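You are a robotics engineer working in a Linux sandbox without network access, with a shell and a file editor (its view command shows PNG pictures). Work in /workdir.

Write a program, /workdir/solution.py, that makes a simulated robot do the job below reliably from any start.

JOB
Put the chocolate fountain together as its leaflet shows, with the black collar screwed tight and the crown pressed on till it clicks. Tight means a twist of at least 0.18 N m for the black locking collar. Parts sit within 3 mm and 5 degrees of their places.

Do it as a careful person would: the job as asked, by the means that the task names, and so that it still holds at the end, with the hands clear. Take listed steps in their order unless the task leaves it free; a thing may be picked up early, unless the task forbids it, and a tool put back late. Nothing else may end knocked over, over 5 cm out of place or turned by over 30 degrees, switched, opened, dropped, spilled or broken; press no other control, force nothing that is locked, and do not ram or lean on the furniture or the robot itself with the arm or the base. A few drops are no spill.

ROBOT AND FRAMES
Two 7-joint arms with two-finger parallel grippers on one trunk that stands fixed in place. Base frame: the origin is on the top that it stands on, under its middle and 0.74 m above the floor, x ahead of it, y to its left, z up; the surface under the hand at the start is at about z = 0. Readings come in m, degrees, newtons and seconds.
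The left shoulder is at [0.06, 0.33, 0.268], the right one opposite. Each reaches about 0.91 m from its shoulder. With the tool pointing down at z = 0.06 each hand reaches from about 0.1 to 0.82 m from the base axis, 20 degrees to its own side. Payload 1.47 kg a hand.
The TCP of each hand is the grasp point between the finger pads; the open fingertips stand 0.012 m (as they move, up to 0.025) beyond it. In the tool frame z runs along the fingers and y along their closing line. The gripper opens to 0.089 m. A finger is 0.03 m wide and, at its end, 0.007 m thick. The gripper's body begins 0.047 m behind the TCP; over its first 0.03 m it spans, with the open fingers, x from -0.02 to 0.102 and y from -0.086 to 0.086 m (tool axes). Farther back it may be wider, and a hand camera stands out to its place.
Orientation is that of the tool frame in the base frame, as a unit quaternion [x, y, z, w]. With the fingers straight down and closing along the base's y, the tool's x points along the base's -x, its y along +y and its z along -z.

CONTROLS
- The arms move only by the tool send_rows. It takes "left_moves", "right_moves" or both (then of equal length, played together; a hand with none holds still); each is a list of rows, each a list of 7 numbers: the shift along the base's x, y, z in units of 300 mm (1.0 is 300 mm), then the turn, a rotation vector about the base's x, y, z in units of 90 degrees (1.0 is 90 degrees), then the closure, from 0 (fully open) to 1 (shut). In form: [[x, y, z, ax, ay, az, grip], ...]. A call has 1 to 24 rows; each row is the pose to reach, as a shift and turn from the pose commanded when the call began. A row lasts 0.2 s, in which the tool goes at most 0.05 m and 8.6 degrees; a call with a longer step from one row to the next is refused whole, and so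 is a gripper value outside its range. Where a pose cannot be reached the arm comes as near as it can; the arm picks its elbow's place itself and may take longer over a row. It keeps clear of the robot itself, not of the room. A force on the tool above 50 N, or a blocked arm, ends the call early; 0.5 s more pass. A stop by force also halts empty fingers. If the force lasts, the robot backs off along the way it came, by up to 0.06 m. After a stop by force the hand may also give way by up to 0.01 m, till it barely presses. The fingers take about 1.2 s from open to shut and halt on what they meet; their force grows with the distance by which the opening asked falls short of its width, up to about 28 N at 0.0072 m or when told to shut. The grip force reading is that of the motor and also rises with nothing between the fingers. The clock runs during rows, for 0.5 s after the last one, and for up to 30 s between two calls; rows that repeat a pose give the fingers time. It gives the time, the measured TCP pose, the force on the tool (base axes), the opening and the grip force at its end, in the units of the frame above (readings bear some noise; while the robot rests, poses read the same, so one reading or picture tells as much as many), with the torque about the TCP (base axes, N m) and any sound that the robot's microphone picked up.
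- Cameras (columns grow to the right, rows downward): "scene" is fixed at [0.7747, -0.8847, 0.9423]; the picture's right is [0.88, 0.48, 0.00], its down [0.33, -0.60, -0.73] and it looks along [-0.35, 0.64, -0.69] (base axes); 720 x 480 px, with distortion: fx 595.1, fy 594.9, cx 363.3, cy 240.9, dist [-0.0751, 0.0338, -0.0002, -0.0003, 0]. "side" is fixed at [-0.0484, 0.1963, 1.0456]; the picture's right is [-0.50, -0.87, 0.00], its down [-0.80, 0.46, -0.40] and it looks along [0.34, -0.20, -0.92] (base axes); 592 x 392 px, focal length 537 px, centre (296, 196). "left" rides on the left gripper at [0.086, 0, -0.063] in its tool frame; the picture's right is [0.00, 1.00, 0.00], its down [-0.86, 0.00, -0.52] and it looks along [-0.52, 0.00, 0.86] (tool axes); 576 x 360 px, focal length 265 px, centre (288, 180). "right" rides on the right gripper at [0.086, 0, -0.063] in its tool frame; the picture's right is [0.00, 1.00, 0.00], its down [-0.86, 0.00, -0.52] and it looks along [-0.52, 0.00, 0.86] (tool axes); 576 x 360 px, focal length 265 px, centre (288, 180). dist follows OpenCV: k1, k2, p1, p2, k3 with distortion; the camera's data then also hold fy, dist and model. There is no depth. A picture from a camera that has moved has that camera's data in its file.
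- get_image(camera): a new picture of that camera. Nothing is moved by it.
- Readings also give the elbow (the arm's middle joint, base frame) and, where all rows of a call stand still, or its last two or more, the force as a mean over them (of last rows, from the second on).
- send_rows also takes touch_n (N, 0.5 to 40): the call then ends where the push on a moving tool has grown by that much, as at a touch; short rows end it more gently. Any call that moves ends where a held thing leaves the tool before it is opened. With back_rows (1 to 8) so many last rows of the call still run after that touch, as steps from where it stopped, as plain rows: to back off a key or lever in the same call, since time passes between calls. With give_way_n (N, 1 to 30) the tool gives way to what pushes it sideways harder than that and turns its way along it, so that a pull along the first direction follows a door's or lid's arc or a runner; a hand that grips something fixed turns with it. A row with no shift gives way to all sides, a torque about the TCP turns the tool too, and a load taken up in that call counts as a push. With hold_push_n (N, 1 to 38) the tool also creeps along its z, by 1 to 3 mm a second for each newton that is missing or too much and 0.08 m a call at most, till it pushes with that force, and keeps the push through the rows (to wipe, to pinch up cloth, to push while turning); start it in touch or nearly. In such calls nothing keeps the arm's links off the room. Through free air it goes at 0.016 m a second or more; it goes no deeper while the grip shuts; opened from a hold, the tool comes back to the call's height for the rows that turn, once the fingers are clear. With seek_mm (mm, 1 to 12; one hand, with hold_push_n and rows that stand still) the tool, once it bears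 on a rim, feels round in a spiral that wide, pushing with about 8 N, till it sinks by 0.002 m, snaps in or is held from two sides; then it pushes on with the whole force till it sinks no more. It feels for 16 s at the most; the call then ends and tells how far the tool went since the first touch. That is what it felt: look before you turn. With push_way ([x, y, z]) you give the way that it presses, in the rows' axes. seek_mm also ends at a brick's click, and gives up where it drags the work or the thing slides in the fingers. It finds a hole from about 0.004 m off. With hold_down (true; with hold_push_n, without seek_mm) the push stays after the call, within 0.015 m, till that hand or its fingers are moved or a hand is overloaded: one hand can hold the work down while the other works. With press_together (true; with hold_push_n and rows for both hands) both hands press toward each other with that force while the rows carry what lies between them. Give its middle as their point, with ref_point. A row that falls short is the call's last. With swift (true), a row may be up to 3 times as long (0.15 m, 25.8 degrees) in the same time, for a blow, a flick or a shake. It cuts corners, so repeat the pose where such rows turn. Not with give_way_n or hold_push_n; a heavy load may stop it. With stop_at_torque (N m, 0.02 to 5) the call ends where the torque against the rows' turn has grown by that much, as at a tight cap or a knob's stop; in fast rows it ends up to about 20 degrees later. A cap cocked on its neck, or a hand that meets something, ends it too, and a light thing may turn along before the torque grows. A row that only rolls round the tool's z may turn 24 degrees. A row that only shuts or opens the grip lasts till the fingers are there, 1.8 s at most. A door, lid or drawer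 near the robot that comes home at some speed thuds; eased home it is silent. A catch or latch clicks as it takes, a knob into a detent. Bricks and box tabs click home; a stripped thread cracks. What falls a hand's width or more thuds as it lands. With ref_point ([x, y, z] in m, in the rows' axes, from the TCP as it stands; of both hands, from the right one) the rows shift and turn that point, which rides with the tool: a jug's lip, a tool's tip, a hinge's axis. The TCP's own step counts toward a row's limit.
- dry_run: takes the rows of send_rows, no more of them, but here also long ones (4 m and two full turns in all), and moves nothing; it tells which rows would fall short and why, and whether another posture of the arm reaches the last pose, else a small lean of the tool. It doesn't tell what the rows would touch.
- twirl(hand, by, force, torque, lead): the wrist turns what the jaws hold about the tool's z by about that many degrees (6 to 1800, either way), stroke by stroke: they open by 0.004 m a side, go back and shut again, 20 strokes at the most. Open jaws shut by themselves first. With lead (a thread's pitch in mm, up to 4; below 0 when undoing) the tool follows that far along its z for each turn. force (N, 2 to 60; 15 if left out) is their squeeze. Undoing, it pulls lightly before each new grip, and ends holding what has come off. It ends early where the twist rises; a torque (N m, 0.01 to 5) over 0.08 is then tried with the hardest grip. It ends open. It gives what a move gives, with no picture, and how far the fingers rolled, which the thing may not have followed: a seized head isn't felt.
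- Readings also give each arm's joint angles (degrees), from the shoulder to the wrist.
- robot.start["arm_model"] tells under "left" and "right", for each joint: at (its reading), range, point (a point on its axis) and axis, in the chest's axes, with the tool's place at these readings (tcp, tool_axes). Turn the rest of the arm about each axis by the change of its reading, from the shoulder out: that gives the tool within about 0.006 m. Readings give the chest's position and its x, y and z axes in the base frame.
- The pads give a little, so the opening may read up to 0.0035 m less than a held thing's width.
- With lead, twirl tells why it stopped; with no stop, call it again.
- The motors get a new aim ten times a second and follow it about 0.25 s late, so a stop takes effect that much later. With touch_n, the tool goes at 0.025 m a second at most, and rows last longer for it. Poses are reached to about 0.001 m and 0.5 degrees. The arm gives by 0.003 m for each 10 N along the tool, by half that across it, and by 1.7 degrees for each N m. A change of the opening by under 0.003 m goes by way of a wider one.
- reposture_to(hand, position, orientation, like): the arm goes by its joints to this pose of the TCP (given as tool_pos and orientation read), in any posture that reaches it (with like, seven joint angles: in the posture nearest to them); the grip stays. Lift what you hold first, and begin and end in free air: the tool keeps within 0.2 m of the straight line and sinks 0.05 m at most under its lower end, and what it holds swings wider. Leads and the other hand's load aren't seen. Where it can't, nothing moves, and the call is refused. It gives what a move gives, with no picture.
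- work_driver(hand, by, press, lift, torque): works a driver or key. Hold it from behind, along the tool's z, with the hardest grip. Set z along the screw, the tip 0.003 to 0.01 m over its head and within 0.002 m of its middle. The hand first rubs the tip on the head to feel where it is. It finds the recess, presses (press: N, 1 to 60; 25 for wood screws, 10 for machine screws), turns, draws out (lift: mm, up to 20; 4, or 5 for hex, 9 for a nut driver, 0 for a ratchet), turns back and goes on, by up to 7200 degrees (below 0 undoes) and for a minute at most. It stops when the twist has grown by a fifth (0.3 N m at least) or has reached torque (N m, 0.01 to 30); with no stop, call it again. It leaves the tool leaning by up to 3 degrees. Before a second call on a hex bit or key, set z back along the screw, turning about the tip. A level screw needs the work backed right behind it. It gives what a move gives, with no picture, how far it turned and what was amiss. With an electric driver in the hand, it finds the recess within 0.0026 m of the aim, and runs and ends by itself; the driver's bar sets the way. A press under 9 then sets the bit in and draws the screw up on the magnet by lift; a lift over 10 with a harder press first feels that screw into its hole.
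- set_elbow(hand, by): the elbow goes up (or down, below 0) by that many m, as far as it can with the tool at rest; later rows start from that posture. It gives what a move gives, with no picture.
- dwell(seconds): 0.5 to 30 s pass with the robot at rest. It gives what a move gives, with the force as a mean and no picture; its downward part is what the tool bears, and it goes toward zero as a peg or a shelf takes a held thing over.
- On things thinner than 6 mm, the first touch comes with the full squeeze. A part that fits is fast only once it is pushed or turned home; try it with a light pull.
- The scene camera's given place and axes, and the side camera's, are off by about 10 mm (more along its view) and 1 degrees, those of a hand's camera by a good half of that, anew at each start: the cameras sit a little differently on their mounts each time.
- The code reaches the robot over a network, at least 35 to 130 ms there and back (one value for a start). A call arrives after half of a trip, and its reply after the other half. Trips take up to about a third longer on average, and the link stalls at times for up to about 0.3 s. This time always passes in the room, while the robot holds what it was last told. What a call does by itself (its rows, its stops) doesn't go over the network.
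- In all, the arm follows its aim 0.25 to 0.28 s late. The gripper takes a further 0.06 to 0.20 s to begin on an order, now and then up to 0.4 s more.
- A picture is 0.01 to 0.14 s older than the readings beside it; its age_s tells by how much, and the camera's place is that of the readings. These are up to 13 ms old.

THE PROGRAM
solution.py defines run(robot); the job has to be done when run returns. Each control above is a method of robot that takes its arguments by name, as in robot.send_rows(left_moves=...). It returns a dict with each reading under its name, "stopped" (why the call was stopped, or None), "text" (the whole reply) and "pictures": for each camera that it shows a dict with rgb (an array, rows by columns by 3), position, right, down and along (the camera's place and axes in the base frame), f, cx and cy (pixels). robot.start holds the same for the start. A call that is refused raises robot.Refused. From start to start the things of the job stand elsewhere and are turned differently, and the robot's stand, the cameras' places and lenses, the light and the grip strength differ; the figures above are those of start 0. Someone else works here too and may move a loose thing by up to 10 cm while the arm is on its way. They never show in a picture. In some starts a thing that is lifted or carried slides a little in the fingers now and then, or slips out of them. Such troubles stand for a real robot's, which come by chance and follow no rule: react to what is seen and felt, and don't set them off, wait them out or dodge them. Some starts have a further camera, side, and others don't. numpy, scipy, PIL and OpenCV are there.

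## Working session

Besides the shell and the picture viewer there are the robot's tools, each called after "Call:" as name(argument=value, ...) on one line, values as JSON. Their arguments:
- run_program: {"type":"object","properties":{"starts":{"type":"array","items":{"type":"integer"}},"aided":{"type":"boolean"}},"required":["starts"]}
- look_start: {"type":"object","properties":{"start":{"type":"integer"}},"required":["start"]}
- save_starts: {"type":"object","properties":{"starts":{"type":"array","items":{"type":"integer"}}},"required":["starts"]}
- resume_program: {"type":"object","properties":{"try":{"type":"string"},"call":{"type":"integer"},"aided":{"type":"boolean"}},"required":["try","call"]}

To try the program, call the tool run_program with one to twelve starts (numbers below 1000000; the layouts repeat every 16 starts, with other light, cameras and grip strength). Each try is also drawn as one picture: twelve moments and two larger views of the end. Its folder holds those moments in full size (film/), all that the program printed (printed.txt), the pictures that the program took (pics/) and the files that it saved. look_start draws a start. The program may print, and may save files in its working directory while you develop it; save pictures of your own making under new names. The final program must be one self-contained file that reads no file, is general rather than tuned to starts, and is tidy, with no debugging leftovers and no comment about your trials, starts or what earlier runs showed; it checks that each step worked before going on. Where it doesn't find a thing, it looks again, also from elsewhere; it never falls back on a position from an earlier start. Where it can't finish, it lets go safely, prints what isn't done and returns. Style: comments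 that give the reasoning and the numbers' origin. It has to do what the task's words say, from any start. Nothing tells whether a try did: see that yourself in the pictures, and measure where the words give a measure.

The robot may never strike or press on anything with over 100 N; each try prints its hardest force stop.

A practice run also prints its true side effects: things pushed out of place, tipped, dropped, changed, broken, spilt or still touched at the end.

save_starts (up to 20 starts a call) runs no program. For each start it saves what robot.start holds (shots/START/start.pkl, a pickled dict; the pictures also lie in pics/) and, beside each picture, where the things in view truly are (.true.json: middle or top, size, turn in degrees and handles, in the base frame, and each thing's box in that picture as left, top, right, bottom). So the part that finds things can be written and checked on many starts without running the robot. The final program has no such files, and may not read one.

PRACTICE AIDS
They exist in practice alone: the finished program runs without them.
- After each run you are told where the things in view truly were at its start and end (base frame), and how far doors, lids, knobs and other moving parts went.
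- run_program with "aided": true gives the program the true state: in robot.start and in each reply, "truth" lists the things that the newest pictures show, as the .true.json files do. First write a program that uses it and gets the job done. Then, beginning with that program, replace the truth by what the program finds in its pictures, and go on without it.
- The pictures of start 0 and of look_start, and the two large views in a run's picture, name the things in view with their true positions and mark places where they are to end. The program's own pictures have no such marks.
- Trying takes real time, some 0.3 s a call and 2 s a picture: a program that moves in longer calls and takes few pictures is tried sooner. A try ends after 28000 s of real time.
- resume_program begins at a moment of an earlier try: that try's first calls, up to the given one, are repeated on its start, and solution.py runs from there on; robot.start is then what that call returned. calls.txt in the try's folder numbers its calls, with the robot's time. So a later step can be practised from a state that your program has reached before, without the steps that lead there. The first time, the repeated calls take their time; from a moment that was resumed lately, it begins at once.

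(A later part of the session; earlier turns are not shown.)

```bash
cd /workdir; cat src/f_moves.py
```

```text
# --------------------------------------------------------------------------------------- moving

# An option's tools are the pose that matters and then the way out from it; its load is the hand as balls.
Option = collections.namedtuple("Option", "cost tools load")
# A plan has the number of its option, the posture at its first pose, and that at its last.
Plan = collections.namedtuple("Plan", "cost option posture entry")
# Postures that hold an idle arm high and out of the way, the left one clear of the fridge.
PARKED = {"left": np.array([22.0, -5, 5, 50, 0, 75, 0]), "right": np.array([-25.0, -20, 0, 70, 0, 90, 0])}
STILL = np.zeros(3)


class Link:
    """The robot's controls, with the newest readings kept, and the sounds that were heard."""

    def __init__(self, robot):
        self.robot, self.reply, self.sounds = robot, robot.start, ""

    def call(self, control, **arguments):
        try:
            reply = getattr(self.robot, control)(**arguments)
        except self.robot.Refused as refusal:
            raise Blocked("%s was refused: %s" % (control, refusal)) from None
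        if "left_tool_pos" in reply:
            self.reply = reply
        self.sounds += str(reply.get("heard", ""))
        if "left the tool" in (reply.get("stopped") or ""):
            raise Trouble("the part slipped out of the fingers")
        return reply


def with_part(hand, name, in_hand):
    """The balls of a hand and those of the part in it, in the tool frame."""
    cover = BULKS[name].cover
    return np.vstack([hand, np.c_[in_hand.to_world(cover[:, :3]), cover[:, 3]]])


class Arm:
    """One arm: its readings, what it holds, and moves that keep clear of the room."""
    TRAVEL_MARGIN, CARRY_MARGIN = 0.02, 0.015

    def __init__(self, link, hand, room):
        self.link, self.hand, self.room, self.other = link, hand, room, None
        self.closure, self.held, self.in_hand = 0.0, None, None
        self.biases = []

    def reading(self, name):
        return np.array(self.link.reply[self.hand + "_" + name])

    @property
    def q(self):
        return self.reading("joint angles")

    @property
    def gap(self):
        return float(self.reading("finger_gap"))

    @property
    def read_tool(self):
        return Pose(self.reading("tool_pos"), Rotation.from_quat(self.reading("orientation")).as_matrix())

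    @property
    def tool(self):
        """The tool's pose as the camera's data give it; the plain reading is off by a steady mm."""
        bias = np.mean(self.biases, 0) if self.biases else np.zeros(6)
        return Pose(self.read_tool.p + bias[:3], turn(bias[3:]) @ self.read_tool.R)

    def load(self):
        """The hand and what it holds, as balls in the tool frame."""
        return with_part(hand_balls(self.gap), self.held, self.in_hand) if self.held else hand_balls(self.gap)

    def link_balls(self):
        return np.c_[arm_centres(self.hand, self.q), LINK_RADII]

    def all_balls(self, bare=False):
        load = hand_balls(self.gap) if bare else self.load()
        return np.vstack([self.link_balls(), np.c_[self.tool.to_world(load[:, :3]), load[:, 3]]])

    # ------------------------------------------------------------------------------- clearance

    def from_other(self, centres, radii):
        """The least distance of these balls from the other arm, less the 2 cm that the robot keeps itself."""
        other, centres = np.float32(self.other.all_balls()), np.float32(centres)
        other = other[other[:, 3] > 0.01]  # the fingers' small balls lie within those 2 cm of larger ones
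        squared = (centres ** 2).sum(-1)[..., None] + (other[:, :3] ** 2).sum(1) - 2 * centres @ other[:, :3].T
        return ((np.sqrt(np.abs(squared)) - other[:, 3]).min(-1) - radii).min(-1) - 0.03

    def load_clearance(self, p, R, load, skip=()):
        """For tool poses (any leading shape), the room that the load has to each obstacle (first axis)."""
        centres = p[..., None, :] + load[:, :3] @ np.swapaxes(R, -1, -2)
        # The robot itself keeps a hand 0.015 to 0.035 m from the arms' feet.
        distances = self.room.distances(centres, skip) + [capsule_distance(centres, FEET) - 0.02]
        return np.array([(d - load[:, 3]).min(-1) for d in distances] + [self.from_other(centres, load[:, 3])])

    def link_clearance(self, q):
        """The same for the links, at postures q."""
        centres, radii = arm_centres(self.hand, q), LINK_RADII + LINK_PADDING
        feet = np.where(LINK_OF_BALL > 2, capsule_distance(centres, FEET), 1)
        distances = [(d - radii).min(-1) for d in self.room.distances(centres) + [feet]]
        near, far = LINK_OF_BALL <= 1, LINK_OF_BALL == 5
        ends = np.concatenate([centres[..., far, :], forward(self.hand, q)[0][..., None, :]], -2)
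        own = np.linalg.norm(ends[..., None, :] - centres[..., None, near, :], axis=-1).min((-1, -2)) - 0.11
        return np.array(distances + [own, self.from_other(centres, radii)])

    def clearance(self, q, load):
        """Both together; and a held part must stay over the table, in case it slips."""
        p, R = forward(self.hand, q)
        rows = [self.link_clearance(q), self.load_clearance(p, R, load)]
        if self.held:
            middle = (p + R @ self.in_hand.to_world(SHAPES[self.held].middle))[:, :2] - self.room.board
            rows.append([np.minimum(middle - TABLE_LOW, TABLE_HIGH - middle).min(1) - 0.02])
        return np.concatenate(rows)

    def hand_room(self, option, skip=()):
        """The least room that an option leaves the hand. The fingers may come as near to the floor as they like."""
        p, R = np.array([t.p for t in option.tools]), np.array([t.R for t in option.tools])
        room = self.load_clearance(p, R, option.load, skip).min(1)
        return min(room[0] + 0.02 * (room[0] > 0), room[1:].min())

    # -------------------------------------------------------------------------------- planning

    def free_postures(self, options, skip, effort):
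        """Yields batches of (costs, option numbers, postures) that reach the options, the cheapest first.

        The hand need not keep clear of the parts named in skip. A posture costs what effort says,
        and more for being cramped and for nearing a limit or a singularity.
        """
        q, which = postures(self.hand, [option.tools[0] for option in options])
        cost = (np.array([option.cost for option in options], float)[which] + effort(q, which)
                + 4 * np.maximum(15 - np.minimum(q - JOINT_LOW, JOINT_HIGH - q), 0).sum(1)
                + np.maximum(np.abs(q[:, 2]) - 60, 0) + 3 * np.maximum(25 - np.abs(q[:, 5]), 0))
        hand_room = functools.lru_cache(None)(lambda i: self.hand_room(options[i], skip))
        order = np.argsort(cost)
        for batch in np.split(order, range(800, len(order), 800)):
            room = np.array([hand_room(i) for i in which[batch]])
            batch, room = batch[room > 0], room[room > 0]
            if len(batch):
                link_room = self.link_clearance(q[batch]).min(0)
                total = cost[batch] + 4000 * np.maximum(0.025 - link_room, 0) + 6000 * np.maximum(0.015 - room, 0)
                best = [k for k in np.argsort(total) if link_room[k] > 0]
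                if best:
                    yield total[best], which[batch[best]], q[batch[best]]

    def plans(self, options, skip=(), effort=None):
        """Yields Plans, best first; unless told otherwise, the effort is the motion to get there."""
        tries = collections.Counter()
        effort = effort or (lambda q, _: 0.5 * joint_distance(q, self.q))
        for batch in self.free_postures(options, skip, effort) if options else ():
            for cost, option, q in zip(*batch):
                tries[option] += 1
                way = self.straight_way(q, options[option].tools[1:]) if tries[option] <= 3 else None
                if way is not None:
                    yield Plan(cost, option, q, way[-1])

    def straight_way(self, q, tools):
        """The postures from q straight through these poses, or None if the links cannot go that way."""
        way = np.array([q])
        for tool in tools:
            leg = follow(self.hand, way[-1], tool)
            if leg is None or self.link_clearance(leg[1:]).min() < 0:
                return None
            way = np.vstack([way, leg[1:]])
        return way

    def free_part(self, q, tools):
        """Of a way out from posture q through these poses: as many of them as are free, and the last posture."""
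        for count, tool in enumerate(tools):
            way = self.straight_way(q, [tool])
            room = None if way is None else self.clearance(way, self.load())
            if way is None or (room.min(1) < np.minimum(room[:, 0] - 0.003, self.CARRY_MARGIN)).any():
                return tools[:count], q
            q = way[-1]
        return tools, q

    def route(self, goal):
        """Postures from here to the goal, between which the joints can turn evenly; None if there are none."""
        start, load = self.q, self.load()
        # Where an end lies nearer to an obstacle than the margin, the way must only come no nearer.
        least = np.minimum(self.clearance(np.array([start, goal]), load).min(1) - 0.002, self.TRAVEL_MARGIN)[:, None]

        def advance(a, b):
            """The farthest posture on the way from a to b that is free."""
            way = np.linspace(a, b, int(np.abs(a - b).max() / 2.5) + 2)
            for first in range(1, len(way), 12):
                blocked = (self.clearance(way[first:first + 12], load) < least).any(0)
                if blocked.any():
                    return way[max(first + blocked.argmax() - 2, 0)]
            return b

        # Two trees of free ways grow from the ends toward random postures until they meet.
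        trees, chance = ([[start]], [[goal]]), np.random.default_rng(0)
        for attempt in range(300):
            aim = start + (goal - start) * chance.random() + chance.normal(0, min(10 + attempt, 50), 7)
            aim = np.clip(aim, JOINT_LOW + 3, JOINT_HIGH - 3) if attempt else goal
            met = []
            for tree in trees[::(-1) ** attempt]:
                branch = min(tree, key=lambda way: np.linalg.norm(way[-1] - aim))
                aim = advance(branch[-1], aim)
                met.append(branch + [aim])
                tree += [met[-1]] * bool(np.abs(aim - branch[-1]).max() > 3)
            if np.allclose(met[0][-1], met[1][-1]):
                out, back = met[::(-1) ** attempt]
                stops, route = out[1:] + back[-2::-1], [start]
                while stops:
                    last = max([0] + [i for i, stop in enumerate(stops) if advance(route[-1], stop) is stop])
                    route, stops = route + [stops[last]], stops[last + 1:]
                return route
        return None

    # ----------------------------------------------------------------------------------- going

    def enter(self, plans):
        """Travel to the entry of the first of these plans that a free way leads to, and return it."""
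        for plan in itertools.islice(plans, 6):
            route = self.route(plan.entry)
            if route:
                self.travel(route)
                return plan
        raise Blocked("the %s arm finds no free way" % self.hand)

    def travel(self, route):
        """Go by the joints, in legs of 50 degrees so that the robot keeps to the planned way."""
        for a, b in zip(route, route[1:]):
            for q in np.linspace(a, b, int(np.abs(a - b).max() / 50) + 2)[1:]:
                p, R = forward(self.hand, q)
                try:
                    stopped = self.link.call("reposture_to", hand=self.hand, position=p.tolist(), like=q.tolist(),
                                             orientation=Rotation.from_matrix(R).as_quat().tolist())["stopped"]
                except Blocked:  # the robot may dislike a folded posture, and yet go straight to its pose
                    if not self.free_part(self.q, [Pose(p, R)])[0]:
                        raise
                    stopped = self.move(Pose(p, R))
                if stopped:
                    raise Trouble("the %s arm was stopped on its way: %s" % (self.hand, stopped))

    def park(self):
        goal = np.r_[PARKED[self.hand][:6], np.clip(self.q[6], -150, 150)]
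        if np.linalg.norm(arm_centres(self.hand, self.q) - arm_centres(self.hand, goal), axis=1).max() > 0.05:
            self.enter([Plan(0, 0, goal, goal)])

    def rows(self, rows, **options):
        """Play rows of (shift, rotation vector in radians), 24 a call; returns why they were stopped, if so."""
        rows, done = np.array([[*np.divide(shift, 0.3), *np.divide(twist, np.pi / 2), 0] for shift, twist in rows]), 0
        for part in np.split(rows, range(24, len(rows), 24)):
            moves = {self.hand + "_moves": (part - done + np.eye(7)[6] * self.closure).tolist()}
            stopped, done = self.link.call("send_rows", **moves, **options)["stopped"], part[-1]
            if stopped:
                return stopped
        return None

    def move(self, tool, step=0.025, **options):
        """Go straight toward this pose, by at most step and 6 degrees a row, easing in and out."""
        shift, twist = tool.p - self.tool.p, Rotation.from_matrix(tool.R @ self.tool.R.T).as_rotvec()
        count = int(max(np.linalg.norm(shift) / step, np.linalg.norm(twist) / 0.105))
        shares = np.cumsum([0.5] + [1.0] * count + [0.5]) / (count + 1)
        return self.rows([(shift * share, twist * share) for share in shares], **options)

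    def sink(self, depth, touches):
        """Go down till the load touches; returns whether it did.

        A stop takes effect 0.25 s late and each mm more presses with 3 N, so the tool creeps
        at 1 mm a row near the depths at which touches are to be expected.
        """
        depths = [0.0]
        while depths[-1] < depth:
            near = any(-0.003 < touch - depths[-1] < 0.007 for touch in touches)
            depths.append(depths[-1] + (0.001 if near else 0.004))
        return bool(self.shift([-UP * down for down in depths[1:]], touch_n=3))

    def shift(self, shifts, **options):
        return self.rows([(shift, np.zeros(3)) for shift in shifts], **options)

    def wrench(self, about):
        """After rows that ended at rest: the force on the tool, and the torque about a point."""
        force = self.reading("mean force")
        return force, self.reading("wrist_torque") + np.cross(self.tool.p - about, force)

    def go(self, tool):
        """Move through free air, where nothing should stop the arm."""
        stopped = self.move(tool)
        if np.linalg.norm(self.tool.p - tool.p) > 0.006:
            raise Trouble("the %s arm fell short: %s" % (self.hand, stopped))

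    def back_off(self):
        """Draw the hand back along its fingers, else up, till it is 2 cm clear of all things."""
        tool, best = self.tool, (-1.0, None)
        for length, way in itertools.product((0.05, 0.08, 0.12), (-tool.axis, UP)):
            line = [tool.moved(way * share * length) for share in np.linspace(0, 1, 9)]
            room = self.load_clearance(np.array([t.p for t in line]), tool.R, self.load())
            if (room.min(1) > np.minimum(room[:, 0], 0.01) - 0.004).all() and follow(self.hand, self.q, line[-1]) is not None:
                best = max(best, (min(room[:, -1].min(), 0.02), line[-1]), key=lambda found: found[0])
        self.move(best[1] or tool.moved(-tool.axis * 0.05))

    def set_gap(self, gap):
        self.closure = float(np.clip(1 - gap / FULL_GAP, 0, 1))
        self.shift([STILL] * 2)
```

```bash
cd /workdir; cat src/g_scout.py
```

```text
# ----------------------------------------------------------------------------- finding the parts

# Large parts first: once found, they mask the pictures for the smaller ones of their colour.
SEARCH_ORDER = ("basin", "large tier", "medium tier", "small tier", "tower", "auger", "ring", "crown", "collar")
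# Three views from 0.42 m cover the right arm's side of the table; the left arm's are their mirror images.
SURVEY = np.array([(0.42, -0.28, 0), (0.12, -0.2, 0), (0.33, 0.03, 0)])
TALLEST = 0.17  # the tower standing on the board, and 1 cm


def attitudes_of(name, fallen):
    """The attitudes in which a part is laid out, or else the others in which it can come to rest."""
    shape = SHAPES[name]
    if name in ("tower", "auger"):  # the tower lies with its narrow end 4 degrees down
        lying = [shape.resting(94 if name == "tower" else 90, heading) for heading in range(0, 360, 15)]
        return lying if fallen != (name == "tower") else [Pose()]
    if not fallen:
        return [Pose()]
    return [shape.resting(180, 0)] + [shape.resting(90, heading) for heading in range(0, 360, 30)]


def is_near(name, one, other):
    """Whether two poses of a part agree to 3 mm and 5 degrees."""
    middle = SHAPES[name].middle
    return np.linalg.norm(one.to_world(middle) - other.to_world(middle)) < 0.003 and angle_between(one.axis, other.axis) < 5


def viewpoints(arm, target, distance, elevation, unlike):
    """Options to see the target from about this elevation, and from another side than the eyes in unlike."""
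    chance = np.random.default_rng(len(unlike))
    heading, side, lean, across, upward = chance.uniform((0, -25, -70, -0.3, -0.3), (360, 25, 90, 0.3, 0.05), (1100, 5)).T
    axes = rot_z(heading + 90) @ rot_y(side) @ rot_z(-90.0) @ rot_y(180 - lean)
    # The target may lie off the picture's middle (across, upward), but not down among the fingers.
    sights = (axes @ CAMERA_MOUNT.R @ unit(np.c_[across, upward, np.ones_like(side)])[..., None])[..., 0]
    costs = 4 * np.abs(np.degrees(np.arcsin(-sights[:, 2])) - elevation) + 60 * np.hypot(across, upward)
    for eye in unlike:
        costs += 4 * np.maximum(55 - np.degrees(np.arccos(np.clip(sights @ unit(target - eye), -1, 1))), 0)
    line, other = target - sights[:, None] * np.linspace(0.06, distance, 12)[:, None], arm.other.all_balls(bare=True)
    costs += 200 * (capsule_distance(line, STAND + FEET).min(1) < 0.015)
    costs += 200 * ((distance_matrix(line.reshape(-1, 3), other[:, :3]) - other[:, 3]).reshape(len(line), -1).min(1) < 0.015)
    places, load = target - sights * distance - axes @ CAMERA_MOUNT.p, arm.load()
    return [Option(costs[i], [Pose(places[i], axes[i])], load) for i in np.argsort(costs)[:350]]


class Scout:
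    """Finds the parts with the hand cameras, and keeps their poses in the room."""

    def __init__(self, arms, room):
        self.arms, self.room = arms, room
        self.mounts = {hand: Pose() for hand in HANDS}
        self.seen = collections.defaultdict(list)  # for each part, the views that showed it where it is
        self.last_place = {}

    def picture(self, arm):
        time.sleep(0.3)  # a picture is up to 0.14 s old, and the arm has only just come to rest
        picture = arm.link.call("get_image", camera=arm.hand)["pictures"][arm.hand]
        robot_balls = np.vstack([arm.link_balls(), arm.other.all_balls(bare=True), FIXED_BALLS])
        view = View(picture, arm.hand, arm.gap, robot_balls, self.mounts)
        arm.biases.append(np.r_[view.tool.p - arm.read_tool.p,
                                Rotation.from_matrix(view.tool.R @ arm.read_tool.R.T).as_rotvec()])
        return view

    def look(self, arm, target, distance, elevation, unlike=()):
        """A view of the target from another side than the views in unlike."""
        arm.other.park()
        arm.enter(arm.plans(viewpoints(arm, target, distance, elevation, [view.eye.p for view in unlike])))
        return self.picture(arm)

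    def arm_for(self, target):
        return self.arms["left" if target[1] > 0 else "right"]

    def survey(self):
        """Look over the table, calibrate both cameras, and find the board and all parts."""
        room, views = self.room, []
        room.unknown = TALLEST
        for hand in ("left", "right"):
            views += [self.look(self.arms[hand], target * MIRROR[hand], 0.42, 80) for target in SURVEY]
            find_fingers(views[-len(SURVEY):])
        room.board = find_board(views)
        base = next(ColourMap(views, "brown", room.ground(), [room.leaflet()]).places("base", [Pose()], 1), None)
        if base is None:
            raise Trouble("the fountain's base is not in sight")
        # The base, seen from three sides, tells how each camera sits on its mount.
        base = Pose([*base.p[:2], BOARD_TOP])
        for hand in ("right", "left"):
            for _ in range(3):
                earlier = [view for view in views[2 * len(SURVEY):] if view.hand == hand]
                views.append(self.look(self.arms[hand], base.p + UP * 0.08, 0.26, 50, earlier))
            own = [view for view in views if view.hand == hand]
            base = fit(own, "base", [base], grid(0.016, 0.002), LEVEL_SHIFT)
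            base = adjust(own, {"base": base}, LEVEL_SHIFT, calibrate=True, reaches=(8, 6, 4, 3, 2, 2))["base"]
        room.parts["base"], doubtful = base, []
        for name in SEARCH_ORDER:
            found = search(views, name, attitudes_of(name, False), room)
            if found and found[0][0] > LIKELY:
                room.parts[name] = found[0][1]
            if not found or found[0][0] < (LIKELY + CERTAIN) / 2 or name == "tower":  # any upright bar looks like it
                doubtful.append(name)
            if name == "medium tier":
                self.calibrate(views)
        for name, pose in room.parts.items():
            self.seen[name] = best_views(views, name, pose, room.without(name), 3)
        for name in doubtful:
            with contextlib.suppress(Trouble):  # it is looked for again at its turn, when the table is emptier
                if name not in room.parts or not self.inspect(name):
                    self.find(name)
        room.unknown = 0.0

    def calibrate(self, views):
        """Refine the cameras' mounts on all parts that stand flat on the board: they lie far apart."""
        flat = {name: Pose([*pose.p[:2], BOARD_TOP]) for name, pose in self.room.parts.items()
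                if angle_between(pose.axis, UP) < 4 and abs(pose.p[2] - BOARD_TOP) < 0.005}
        self.room.parts.update(adjust(views, flat, LEVEL_SHIFT, calibrate=True, reaches=(4, 3, 2, 2)))

    def forget(self, name, place=None):
        pose = self.room.parts.pop(name, None)
        self.last_place[name] = pose.p if place is None and pose else place
        self.seen[name] = []

    def confirm(self, name, view):
        """Whether this view shows the part about where it is thought to be; if so, its pose is refined."""
        pose, others = self.room.parts[name], self.room.without(name)
        alone = fit([view], name, [pose], grid(0.007, 0.001), ANY_WAY, others)
        score = match([view], name, alone, others)
        if score < CERTAIN:  # among many other poses one may suit a little better by chance
            other = fit([view], name, variants(name, pose), grid(0.016, 0.0015), ANY_WAY, others)
            if match([view], name, other, others) > score + 0.06:
                alone, score = other, match([view], name, other, others)
        # A part that shows just where the earlier views put it needs less proof.
        if score < LIKELY - 0.08 * is_near(name, alone, pose):
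            return False
        # Earlier views tell its depth better than one view does, unless it has moved since.
        views = self.seen[name][-3:] + [view]
        pose = adjust(views, {name: alone}, ANY_WAY, others, reaches=(4, 3, 2, 2, 1.5))[name]
        if match([view], name, pose, others) < score - 0.06:
            views, pose = [view], alone
        self.seen[name], self.room.parts[name] = views, pose
        if angle_between(pose.axis, UP) < 4:  # nearly level on the table or the board means exactly so
            middle = pose.to_world(SHAPES[name].middle)
            for floor in (0.0, BOARD_TOP):
                if abs(pose.p[2] - floor) < 0.003:
                    self.room.parts.update(adjust(views, {name: Pose([*middle[:2], floor])}, LEVEL_SHIFT, others))
        return True

    def inspect(self, name, first=None):
        """See closely whether a part is about where it is thought to be; it is forgotten if it is not."""
        if any(self.confirm(name, view) for view in self.views_of(name, first)):
            return True
        self.forget(name)
        return False

    def find(self, name, seat=None):
        """Look for a part: round its last place, then all over the table, then all over it from other sides.

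        With the pose of its seat, it is also looked for on its way down there.
        """
        room, last, views = self.room, self.last_place.get(name), []
        rounds = [[(self.arms[hand], target * MIRROR[hand], distance, elevation) for hand in HANDS for target in SURVEY]
                  for distance, elevation in ((0.36, 80), (0.36, 55))]
        if last is not None:
            rounds.insert(0, [(self.arm_for(last), last * [1, 1, 0], 0.33, elevation) for elevation in (80, 55)])
        before, room.unknown = room.unknown, max(room.unknown, min(SHAPES[name].height + 0.02, TALLEST))
        room.suspects = [(name, seat.moved(UP * rise)) for rise in (0, 0.04)] if seat else []
        try:
            for looks in rounds:
                for look in looks:
                    with contextlib.suppress(Blocked):
                        views.append(self.look(*look, unlike=views[-1:]))
                found = [item for fallen in (False, True) for item in search(views, name, attitudes_of(name, fallen), room)]
                if seat:
                    near = best_views(views, name, seat, room.without(name), 3)
                    pose = fit(near, name, [seat], grid(0.002, 0.002, np.arange(0, 0.14, 0.002)), ANY_WAY, room.without(name))
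                    found.append((match(near, name, pose, room.without(name)), pose))
                for score, pose in sorted(found, key=lambda item: -item[0])[:2]:
                    if score > LIKELY - 0.05:
                        room.parts[name], self.seen[name] = pose, best_views(views, name, pose, room.without(name), 3)
                        if self.inspect(name):
                            return
        finally:
            room.unknown, room.suspects = before, []
        raise Trouble("the %s is nowhere to be seen" % name)

    def track(self, views, names, held=()):
        """Follow the fountain's axis by the named parts on it; returns whether they showed.

        A held part is measured in the same pictures, so that the cameras' own errors drop out.
        """
        def best(start, reach, step):
            parts = {name: pose.moved(start * (name in names)) for name, pose in self.room.parts.items()}
            traces = [Trace.of_part(view, name, parts[name], [item for item in parts.items() if item[0] != name] + list(held), 3.0)
                      for view in views for name in names]
            shifts = grid(reach, step)
            scores = sum(trace.support(shifts) for trace in traces) / (sum(trace.trust.sum() for trace in traces) + 30)
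            return scores.max(), start + shifts[scores.argmax()]

        # It scores 0.5 to 0.75 where it stands and up to 0.42 elsewhere. Someone may have moved it by 0.1 m.
        score, shift = best(np.zeros(3), 0.004, 0.0004)
        if score < 0.45:
            score, shift = best(best(np.zeros(3), 0.11, 0.002)[1], 0.006, 0.0005)
            if score < 0.53:
                return False
        self.room.parts.update({name: self.room.parts[name].moved(shift) for name in names})
        return True

    def shows(self, name, view):
        """Whether the view shows a part within 2 mm of where it was put."""
        pose, others, shifts = self.room.parts[name], self.room.without(name), grid(0.0015, 0.0005, (-0.001, 0, 0.001))
        pose = pose.moved(shifts[agreement([view], name, pose, others, shifts).argmax()])
        return match([view], name, pose, others) > LIKELY - 0.04

    def views_of(self, name, first=None):
        """Yields the first view, if one is given, then two new close views of a part from other sides."""
        middle, views = self.room.parts[name].to_world(SHAPES[name].middle), [first] * bool(first)
        yield from views
        for elevation in (65, 50):
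            views.append(self.look(self.arm_for(middle), middle, max(0.2, self.room.unknown + 0.1), elevation, views))
            yield views[-1]

    def measure_held(self, arm, from_beside):
        """Measure how the part sits in the fingers. It may have slid along the pads, or turned between them.

        The hand's own camera sees that foreshortened; the other hand's can see it squarely, from beside.
        """
        name, middle = arm.held, SHAPES[arm.held].middle
        views, others = [self.picture(arm)], self.room.without(name)
        tool, doubt = views[0].tool, ANY_WAY / 3
        pose, (x, y, z) = tool * arm.in_hand, tool.R.T
        if from_beside:
            target, ahead = pose.to_world(middle / 2), np.cross(y, UP)
            with contextlib.suppress(Blocked):
                arm.other.enter(arm.other.plans(viewpoints(arm.other, target, 0.28, 25, [target + ahead, target - ahead])))
                views.append(self.picture(arm.other))
            arm.other.park()
        near = adjust(views, {name: pose}, doubt, others, reaches=(5, 4, 3, 2, 2, 1.5))[name]
        score = agreement(views, name, near, others)[0]
        if score < 0.7:
            pads = tool.to_world(UP * (fingertip(arm.gap) - 0.008))
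            droops = range(-18, 19, 3) if name == "basin" and score < 0.55 else [0]  # its wall is curved
            guesses = [pose.turned(turn(np.radians(y * angle + x * droop)), pads)
                       for angle in range(-30, 31, 3) for droop in droops]
            far = fit(views, name, guesses, grid(0.014, 0.0014)[:, :2] @ [x, z], doubt, others)
            if agreement(views, name, far, others)[0] > score + 0.03:
                near = far
        arm.in_hand = tool.inverse() * near
        self.track(views, self.room.mounted, [(name, near)])
        return views
```

```bash
cd /workdir; sed -n 1,235p src/h_job.py
```

```text
# ---------------------------------------------------------------------------------------- grips

# The tool's pose in the part's frame, the width between the pads, their opening beforehand, the hand as balls.
Grip = collections.namedtuple("Grip", "cost pose width opening load")


def make_grips(cost, pose, width):
    """A grip with 8 mm of room at each finger, and a dearer one with 4 mm for parts that lie close together."""
    return [Grip(cost + extra, pose, width, width + 2 * room, np.vstack([hand_balls(width + 2 * room), hand_balls(width)]))
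            for extra, room in ((0, 0.008), (80, 0.004))]


def band_grips(radius, low, leans, cost=0.0):
    """Grips on a band of this radius (mm), with the pads' lowest corner at height low (mm).

    Leans are from the part's axis, with the camera uppermost, or lowermost if below 0; the first is liked best.
    """
    grips = []
    for lean in leans:
        # The corner lies so far from the axis that the pad meets the band within 2 mm above it.
        slope, side = np.tan(np.radians(np.clip(abs(lean), 1, 89))), -1 if lean < 0 else 1
        aside = side * np.clip(2 / slope - 2 * slope, -min(13, radius - 4), 15)
        axes, corner = tool_axes(0.0, -float(lean)), np.array([-0.015 * side, 0, fingertip(radius / 500)])
        pose = Pose(np.array([aside, 0, low]) / 1000 - axes @ corner, axes)
        grips += make_grips(cost + abs(lean - leans[0]), pose, radius / 500)
    return grips


def foot_grips(radius, height, cost):
    """Grips for a long part that lies in a tight spot: near its foot, also from that end and with the camera there."""
    pads = UP * (fingertip(radius / 500) - 0.011)
    attitudes = [tool_axes(0.0, -lean) @ rot_z(flip) for lean in (90.0, 115.0, 140.0) for flip in (0.0, 180.0)]
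    return [grip for axes in attitudes
            for grip in make_grips(cost, Pose(UP * height / 1000 - axes @ pads, axes), radius / 500)]


def rim_grips():
    """The basin is too wide for the fingers, so they pinch 22 mm of its wall, which slants by 31.5 degrees."""
    axes = rot_y(31.5) @ rot_z(90.0) @ rot_y(180.0)
    pose = Pose(np.array([0.085, 0, 0.0318]) + axes[:, 2] * (0.022 - fingertip(0.007)), axes)
    return [grip for way in (0.0, 180.0) for grip in make_grips(0, pose * Pose(R=rot_z(way)), 0.007)[:1]]


GRIPS = {
    "ring": band_grips(20.9, 1.5, (0, 15, 30, -20)),
    "basin": rim_grips(),
    "collar": band_grips(17.6, 3, (0, 15, 30, 45, -15, -30)),
    "auger": band_grips(12, 88, (0, 30)) + band_grips(12, 70, (60, 90), 80) + foot_grips(12, 20, 200),
    "tower": (band_grips(18.2, 86, (75, 60, 90)) + band_grips(20.8, 48, (75, 90), 15)
              + band_grips(15.6, 121, (0, 25, 50), 15) + foot_grips(23.5, 24, 60)),
    # Tiers are held by their necks. The lower a tier's seat, the more the hand must lean to pass the tower.
    "large tier": band_grips(25.3, 20.5, (55, 65, 45)),
    "medium tier": band_grips(22.7, 19.5, (35, 20, 50)),
    "small tier": band_grips(20.2, 17.5, (0, 20, 35, 50, -20)),
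    "crown": band_grips(26.9, 6, (0, 20, 40, -15, -30)),
}

# -------------------------------------------------------------------------------------- the job

# In the leaflet's order: how high each part's foot sits over the base's foot, as felt on lowering it.
SEATS = {"ring": 0.075, "basin": 0.081, "collar": 0.084, "auger": 0.100, "tower": 0.084,
         "large tier": 0.1135, "medium tier": 0.153, "small tier": 0.189, "crown": 0.222}
# How high its foot is when it meets the rim over which it must slide with the least play.
RIMS = {"ring": 0.098, "basin": 0.098, "collar": 0.098, "auger": 0.119, "tower": 0.099,
        "large tier": 0.153, "medium tier": 0.189, "small tier": 0.219, "crown": 0.234}
# The collar first rests on its thread, 3 turns of 2 mm up; the crown on its catch.
LOOSE = {"collar": 0.006, "crown": 0.002}
PITCH = 0.002
LIFT = 0.035  # frees a part of its pedestal or peg, and of low neighbours
HEADROOM = 0.03  # over the fountain's top: a part that slides in the fingers may hang 2 cm lower
TIGHT = 0.25  # N m: the 0.18 that is asked for, and three times the reading's noise

# A place to put a part, how far over it the part arrives, and how far to the side of it it rises to that height.
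Goal = collections.namedtuple("Goal", "pose rise aside")


class Job:
    def __init__(self, robot):
        # Until the board is found, it is taken to lie where it brings the leaflet and the fridge nearest.
        self.link, self.room = Link(robot), Room((0.325, -0.05))
        self.arms = {hand: Arm(self.link, hand, self.room) for hand in HANDS}
        for hand, arm in self.arms.items():
            arm.other = self.arms[OTHER[hand]]
        self.scout = Scout(self.arms, self.room)
        self.stubs, self.grip, self.clicked = [], None, False
        self.failed = []  # (arm, tool pose) of picks that went wrong

    # ---------------------------------------------------------------------------------- places

    def seat(self, name):
        return Pose([*self.room.parts["base"].p[:2], BOARD_TOP + SEATS[name]])

    def seat_goal(self, name):
        """The part rises 25 mm outside the basin, and arrives high enough to clear the top even if it has slid."""
        pose = self.seat(name).moved(UP * LOOSE.get(name, 0))
        top = max(self.room.parts[other].p[2] + SHAPES[other].height for other in self.room.mounted)
        return Goal(pose, top + HEADROOM - pose.p[2], SHAPES["basin"].radius + SHAPES[name].radius + 0.025)

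    def is_placed(self, name):
        """Whether the part was last seen at its seat, or as high over it as it rests before it is fastened."""
        pose, middle = self.room.parts[name], SHAPES[name].middle
        off = pose.to_world(middle) - self.seat(name).to_world(middle)
        return (np.hypot(*off[:2]) < 0.0028 and -0.0028 < off[2] < 0.0028 + LOOSE.get(name, 0)
                and angle_between(pose.axis, UP) < 4.5)

    def spare_goals(self, name):
        """Free places on the board to set a part down, the roomiest first; long parts are laid flat."""
        attitudes = attitudes_of(name, name == "auger")[::3]
        spots = ColourMap.area(self.room.board - BOARD_HALF, self.room.board + BOARD_HALF)[::8, ::8].reshape(-1, 3)
        found = []
        for attitude, spot in itertools.product(attitudes, spots):
            pose = attitude.moved(spot + UP * BOARD_TOP)
            points = pose.to_world(BULKS[name].cover[:, :3])
            if (self.room.floor(points) > 0).all():
                room = min(np.min(self.room.distances(points, [name])[1:]),
                           np.linalg.norm(points[:, None, :2] - self.stubs, axis=-1).min() - 0.025)
                found.append((min(room, 0.05) - 0.05 * np.linalg.norm(spot[:2] - self.room.board), room, pose))
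        return [Goal(pose, 0.03, 0.0) for _, room, pose in sorted(found, key=lambda item: -item[0]) if room > 0.015]

    # -------------------------------------------------------------------------------- planning

    def landings(self, arm, name, grip, goal):
        """The ways to hold the part over the goal: options, and free (costs, option numbers, postures); or None."""
        options = [Option(0, [tool.moved(UP * rise) for rise in np.linspace(0, goal.rise, 6)], grip.load)
                   for tool in around(goal.pose, grip.pose)]
        batches = list(arm.free_postures(options, [name], lambda q, _: 0))
        return (options, *(np.concatenate(column)[::5] for column in zip(*batches))) if batches else None

    def failures(self, arm, tool):
        """How often a pick much like this one has gone wrong: within 2 cm and some 20 degrees."""
        return sum(arm is other and np.linalg.norm(tool.p - tried.p) < 0.02 and np.linalg.norm(tool.R - tried.R) < 0.5
                   for other, tried in self.failed)

    def picks(self, arm, name, goal):
        """Yields (plan, option, grip) for picking the part up so that this arm can take it to the goal."""
        pose, options, owners, landings = self.room.parts[name], [], [], {}
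        back = 0.06 if pose.p[2] < 0.15 else 0.1  # high on the fountain the fingers must also pass the tower
        for k, grip in enumerate(GRIPS[name]):
            own = [Option(grip.cost + 150 * self.failures(arm, tool),
                          [tool.moved(-tool.axis * back * share) for share in (0, 0.5, 1)], grip.load)
                   for tool in around(pose, grip.pose)]
            own = [option for option in own if arm.hand_room(option, [name]) > 0]
            if own:
                if grip.pose not in landings:
                    landings[grip.pose] = self.landings(arm, name, grip, goal)
                if landings[grip.pose]:
                    options, owners = options + own, owners + [k] * len(own)

        def effort(q, which):
            total, owner = 0.25 * joint_distance(q, arm.q), np.array(owners)[which]
            for k in set(owner):
                _, costs, _, ends = landings[GRIPS[name][k].pose]
                total[owner == k] += (costs + 0.7 * joint_distance(q[owner == k, None], ends)).min(1)
            return total

        for plan in itertools.islice(arm.plans(options, [name], effort), 12):
            option = options[plan.option]
            if arm.straight_way(plan.posture, [option.tools[0].moved(UP * LIFT)]) is not None:
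                yield plan, option, GRIPS[name][owners[plan.option]]

    def best_pick(self, name, goal):
        """The cheaper of the two arms' best picks as (arm, plan, option, grip), or None."""
        found = [(arm, *pick) for arm in self.arms.values() for pick in itertools.islice(self.picks(arm, name, goal), 1)]
        return min(found, key=lambda pick: pick[1].cost, default=None)

    def choose(self, name):
        """A goal and a pick for the part: straight to its seat, else to a place from where that can be done."""
        for arm in self.arms.values():
            arm.park()
        goal, pose = self.seat_goal(name), self.room.parts[name]
        pick = self.best_pick(name, goal)
        if pick:
            return goal, pick
        for spare in self.spare_goals(name)[:12]:
            self.room.parts[name] = spare.pose
            onward = self.best_pick(name, goal)
            self.room.parts[name] = pose
            pick = onward and self.best_pick(name, spare)
            if pick:
                return spare, pick
        self.scout.forget(name)
        raise Trouble("neither arm can take the %s from where it lies" % name)

    # -------------------------------------------------------------------------------- handling

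    def reach_round(self, arm, name, plan, option, grip):
        """Bring the open fingers round a part, after a last look at it."""
        planned, middle = self.room.parts[name], SHAPES[name].middle
        arm.enter([plan])
        arm.set_gap(grip.opening)
        if not self.scout.confirm(name, self.scout.picture(arm)):
            self.scout.forget(name)
            raise Trouble("the %s is not where it was" % name)
        pose = self.room.parts[name]
        shift = pose.to_world(middle) - planned.to_world(middle)
        tools = [tool.turned(swing(planned.axis, pose.axis), planned.to_world(middle)).moved(shift) for tool in option.tools]
        as_planned = is_near(name, planned, pose) or (
            angle_between(planned.axis, pose.axis) < 15 and arm.straight_way(arm.q, tools[::-1]) is not None)
        if not as_planned or arm.hand_room(option._replace(tools=tools), [name]) < -0.001:
            raise Trouble("the %s lies otherwise than it seemed" % name)
        arm.go(tools[1])
        arm.move(tools[0], step=0.005, touch_n=5)
        if np.linalg.norm(arm.tool.p - tools[0].p) > 0.004:
            raise Trouble("the fingers met something at the %s" % name)

    def pick(self, arm, name, plan, option, grip):
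        self.grip = grip
        self.reach_round(arm, name, plan, option, grip)
        arm.set_gap(0)
        # The pads give by up to 3.5 mm.
        if not -0.0045 < arm.gap - grip.width < 0.002:
            self.scout.forget(name)
            raise Trouble("the fingers closed to %.0f mm on the %s" % (1000 * arm.gap, name))
        arm.held, arm.in_hand = name, grip.pose.inverse()
        self.scout.forget(name)

    def lift(self, arm):
        """Raise the held part straight up till it is clear of its surroundings, or as far as the arm can."""
        tools = [arm.tool.moved(UP * height) for height in (LIFT, 0.07, 0.11, 0.16)]
        tools = [tool for tool in tools if arm.straight_way(arm.q, [tool]) is not None] or tools[:1]
        arm.go(max(tools, key=lambda tool: min(arm.load_clearance(tool.p, tool.R, arm.load()).min(), 0.012)))

    def carry(self, arm, goal):
        """Take the held part to over the goal. It stays low till it is beside it, so that a slip does little harm."""
        landings = self.landings(arm, arm.held, self.grip._replace(pose=arm.in_hand.inverse()), goal)
        toward = ((arm.tool * arm.in_hand).to_world(SHAPES[arm.held].middle) - goal.pose.p) * [1, 1, 0]
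        aside = toward * min(1, goal.aside / (np.linalg.norm(toward) + 1e-9))
        fall = UP * (goal.pose.p[2] + goal.rise - BOARD_TOP - 0.045)
        ways = []
        if landings:
            options, costs, numbers, ends = landings
            costs = costs + 0.7 * joint_distance(ends, arm.q)
            for k in np.argsort(costs)[:8]:
```

```bash
cd /workdir; sed -n 236,470p src/h_job.py
```

```text
                over = options[numbers[k]].tools[-1]
                rising = arm.straight_way(ends[k], [over])
                if rising is not None:
                    out = [over.moved(aside - fall * share) for share in (0, 0.5, 1) if np.linalg.norm(aside) > 0.09]
                    out, entry = arm.free_part(rising[-1], out)
                    plan = Plan(costs[k] + 0.3 * joint_distance(entry, arm.q) - 15 * len(out), len(ways), ends[k], entry)
                    ways.append((plan, out[:1] * (len(out) > 1) + [over] * bool(out)))
        for tool in ways[arm.enter(sorted((plan for plan, _ in ways), key=lambda plan: plan.cost)).option][1]:
            arm.go(tool)

    def align(self, arm, doubt):
        """Measure the held part over the fountain and line it up there; returns its height over its seat."""
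        for _ in range(3):
            # The tower's mouth nearly touches the camera of the hand that holds it, and hides the rest.
            self.scout.measure_held(arm, from_beside=doubt or arm.held == "tower")
            goal, part = self.seat_goal(arm.held), arm.tool * arm.in_hand
            if angle_between(part.axis, UP) < 6 and np.linalg.norm((part.p - goal.pose.p)[:2]) < 0.02:
                arm.go(Pose(goal.pose.p + UP * (goal.rise - HEADROOM + 0.01), swing(part.axis, UP) @ part.R) * arm.in_hand.inverse())
                return (arm.tool * arm.in_hand).p[2] - goal.pose.p[2]
            self.carry(arm, goal)
            doubt = True
        raise Trouble("the %s does not stay put in the fingers" % arm.held)

    @staticmethod
    def feel_in(arm, weight, probes):
        """Press on a part that is caught, and step toward the side that bears; returns whether it came free."""
        rows = [-UP * 0.0015] + [-UP * 0.0025] * 4  # some 4 N
        for _ in range(probes):
            arm.shift(rows)
            # About a point 3 cm up its axis, a rim's push from below and a wall's from the side turn it alike.
            force, torque = arm.wrench((arm.tool * arm.in_hand).to_world(UP * 0.03))
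            if force[2] + weight < 1.5 and np.hypot(*force[:2]) < 2:
                return True
            step = 0.001 * unit(np.cross(UP, torque))
            rows = [UP * 0.0045] + [step + UP * rise for rise in (0.0045, 0.0025, 0.001, 0, 0, 0, 0)]
        return False

    def insert(self, arm, name):
        """Lower the held part over its rim and onto its seat, by feel."""
        goal = self.seat_goal(name)
        rim = BOARD_TOP + RIMS[name] - goal.pose.p[2]
        # A part that goes no farther when it is this near to its seat is down, and has slid in the fingers.
        near = min(0.008, 0.45 * rim)
        for attempt in range(4):
            short = self.align(arm, doubt=attempt > 0)
            arm.shift([STILL] * 3)
            weight, bottom = -arm.reading("mean force")[2], arm.tool.p[2] - short
            for _ in range(4):
                touched = arm.sink(short + 0.01, [short - rim, short, short + 0.004])
                short = arm.tool.p[2] - bottom
                if short < 0.003 or not self.feel_in(arm, weight, 3 if short < near else 8):
                    break
                short = arm.tool.p[2] - bottom
            if touched and short < near:
                return
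            arm.go(Pose([*arm.tool.p[:2], bottom + goal.rise], arm.tool.R))
        raise Trouble("the %s does not go down" % name)

    def press(self, arm):
        """Press the held crown down, 3 N harder each time, till it clicks; the arm stops itself at 50 N."""
        for _ in range(14):
            self.clicked = self.clicked or any(sound in self.link.sounds for sound in ("snap", "click"))
            if self.clicked or arm.reading("wrist_force")[2] > 35:
                return
            arm.shift([-UP * 0.001] * 3)

    def let_go(self, arm):
        arm.held = None
        arm.set_gap(self.grip.opening)
        arm.back_off()

    def check_seated(self, arm, name, loose=0.0):
        """Let go of a part on the fountain. Touch has told how deep it sits; pictures tell that it stays there."""
        self.room.parts[name] = self.seat(name).moved(UP * loose)
        self.let_go(arm)
        for view in self.scout.views_of(name, self.scout.picture(arm)):
            if self.scout.track([view], self.room.mounted + [name]) and self.scout.shows(name, view):
                return
        self.scout.forget(name)
        raise Trouble("the %s is not seen in its place" % name)

    def transfer(self, name):
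        goal, (arm, plan, option, grip) = self.choose(name)
        self.failed.append((arm, option.tools[0]))
        self.pick(arm, name, plan, option, grip)
        self.lift(arm)
        self.failed.pop()
        self.carry(arm, goal)
        if goal.aside:
            self.link.sounds = ""
            self.insert(arm, name)
            if name == "crown":
                self.press(arm)
            self.check_seated(arm, name, 0 if self.clicked else LOOSE.get(name, 0))
        else:
            self.lay_down(arm)

    def reach_seated(self, name, grip):
        """Bring the open fingers of either arm round a part on the fountain, from above; returns that arm."""
        for arm in self.arms.values():
            arm.park()
        options = [Option(0, [tool, tool.moved(UP * 0.03), tool.moved(UP * 0.06)], grip.load)
                   for tool in around(self.room.parts[name], grip.pose)]
        # The last joint does the screwing, so it should stand in the middle of its range.
        found = [(arm, plan) for arm in self.arms.values() for plan in itertools.islice(
            arm.plans(options, [name], lambda q, _: 0.3 * joint_distance(q, arm.q) + np.abs(q[:, 6])), 1)]
        if not found:
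            raise Trouble("neither arm reaches the %s" % name)
        (arm, plan), self.grip = min(found, key=lambda item: item[1].cost), grip
        self.reach_round(arm, name, plan, options[plan.option], grip)
        return arm

    def tighten(self):
        """Screw the collar down, and feel that it is tight."""
        grip = band_grips(17.6, 4, (0,))[0]
        arm, seat = self.reach_seated("collar", grip), self.seat("collar")
        lowest, middle = (seat * grip.pose).p[2], self.room.parts["collar"].to_world(SHAPES["collar"].middle)
        for _ in range(4):
            arm.go(Pose([*middle[:2], max(arm.tool.p[2], lowest + PITCH)], swing(arm.tool.axis, -UP) @ arm.tool.R))
            if self.link.call("twirl", hand=arm.hand, by=720, force=15, torque=TIGHT, lead=1000 * PITCH)["stopped"]:
                break
        arm.set_gap(0)
        for _ in range(8):
            arm.rows([(STILL, arm.tool.axis * np.radians(1.5))] * 4)
            twist = -arm.reading("wrist_torque") @ arm.tool.axis
            if twist > TIGHT:
                break
        self.check_seated(arm, "collar")
        if twist < TIGHT - 0.04:
            raise Trouble("the collar is not tight (%.2f N m)" % twist)

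    def press_home(self):
        """Press on a crown that rests loosely on the tower."""
        arm = self.reach_seated("crown", GRIPS["crown"][0])
        arm.set_gap(0)
        self.link.sounds = ""
        self.press(arm)
        self.check_seated(arm, "crown")
        if not self.clicked:
            raise Trouble("the crown has not clicked")

    # --------------------------------------------------------------------------------- mishaps

    def set_down(self, arm):
        """Put the held part on a free place; if it sits too askew for that, the hand takes its usual pose."""
        name, goals = arm.held, self.spare_goals(arm.held)[:12]
        for in_hand, goal in itertools.product((arm.in_hand, self.grip.pose.inverse()), goals):
            arm.in_hand = in_hand
            with contextlib.suppress(Blocked):
                self.carry(arm, goal)
                break
        self.lay_down(arm)

    def lay_down(self, arm):
        """Lower the held part straight down till it touches, and let go."""
        name, part = arm.held, arm.tool * arm.in_hand
        height = part.to_world(BULKS[name].cover[:, :3])[:, 2].min() - BOARD_TOP
        arm.sink(height + 0.02, [height, height + 0.004, height + 0.008])
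        self.room.parts[name] = arm.tool * arm.in_hand
        self.let_go(arm)
        self.scout.inspect(name, self.scout.picture(arm))

    def recover(self):
        """After a mishap: set down what is still held, and get the open hands clear."""
        for arm in self.arms.values():
            if arm.held:
                with contextlib.suppress(Trouble):  # emptied fingers take a moment to shut
                    arm.shift([STILL] * 3)
                if arm.gap > self.grip.width - 0.006:
                    self.set_down(arm)
                else:
                    self.scout.forget(arm.held, (arm.tool * arm.in_hand).p)
                    arm.held = None
            if arm.closure == 1:
                arm.set_gap(self.grip.opening)
            if arm.load_clearance(arm.tool.p, arm.tool.R, arm.load()).min() < 0.015:
                arm.back_off()

    # ------------------------------------------------------------------------------ the whole

    def mount(self, name):
        """Bring one part to its seat and fasten it, starting afresh after each mishap."""
        for attempt in range(10):
            try:
                if attempt:
                    self.recover()
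                if name not in self.room.parts:
                    self.scout.find(name, self.seat(name))
                if not self.is_placed(name):
                    self.transfer(name)
                if name in self.room.parts and self.is_placed(name):
                    if name == "collar":
                        self.tighten()
                    if name == "crown" and not self.clicked:
                        self.press_home()
                    self.room.parts[name] = self.seat(name)
                    self.room.mounted.append(name)
                    return
            except Trouble as trouble:
                print("While fitting the %s: %s." % (name, trouble))
        raise Trouble("the %s could not be fitted" % name)

    def assemble(self):
        self.scout.survey()
        # The ring's pedestal and the auger's peg stay on the board.
        self.stubs = np.array([self.room.parts[name].p[:2] for name in ("base", "ring", "auger") if name in self.room.parts])
        for name in SEATS:
            self.mount(name)

    def withdraw(self):
        """Leave nothing in the hands, and take them away."""
        with contextlib.suppress(Trouble):
            self.recover()
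        for arm in self.arms.values():
            with contextlib.suppress(Trouble):
                if arm.held:
                    self.lay_down(arm)
                arm.park()


def run(robot):
    job = Job(robot)
    try:
        job.assemble()
    except Trouble as trouble:
        print("Not done, as %s: %s." % (trouble, ", ".join(name for name in SEATS if name not in job.room.mounted)))
    else:
        print("The fountain is put together: the collar is tight and the crown has clicked.")
    job.withdraw()
```

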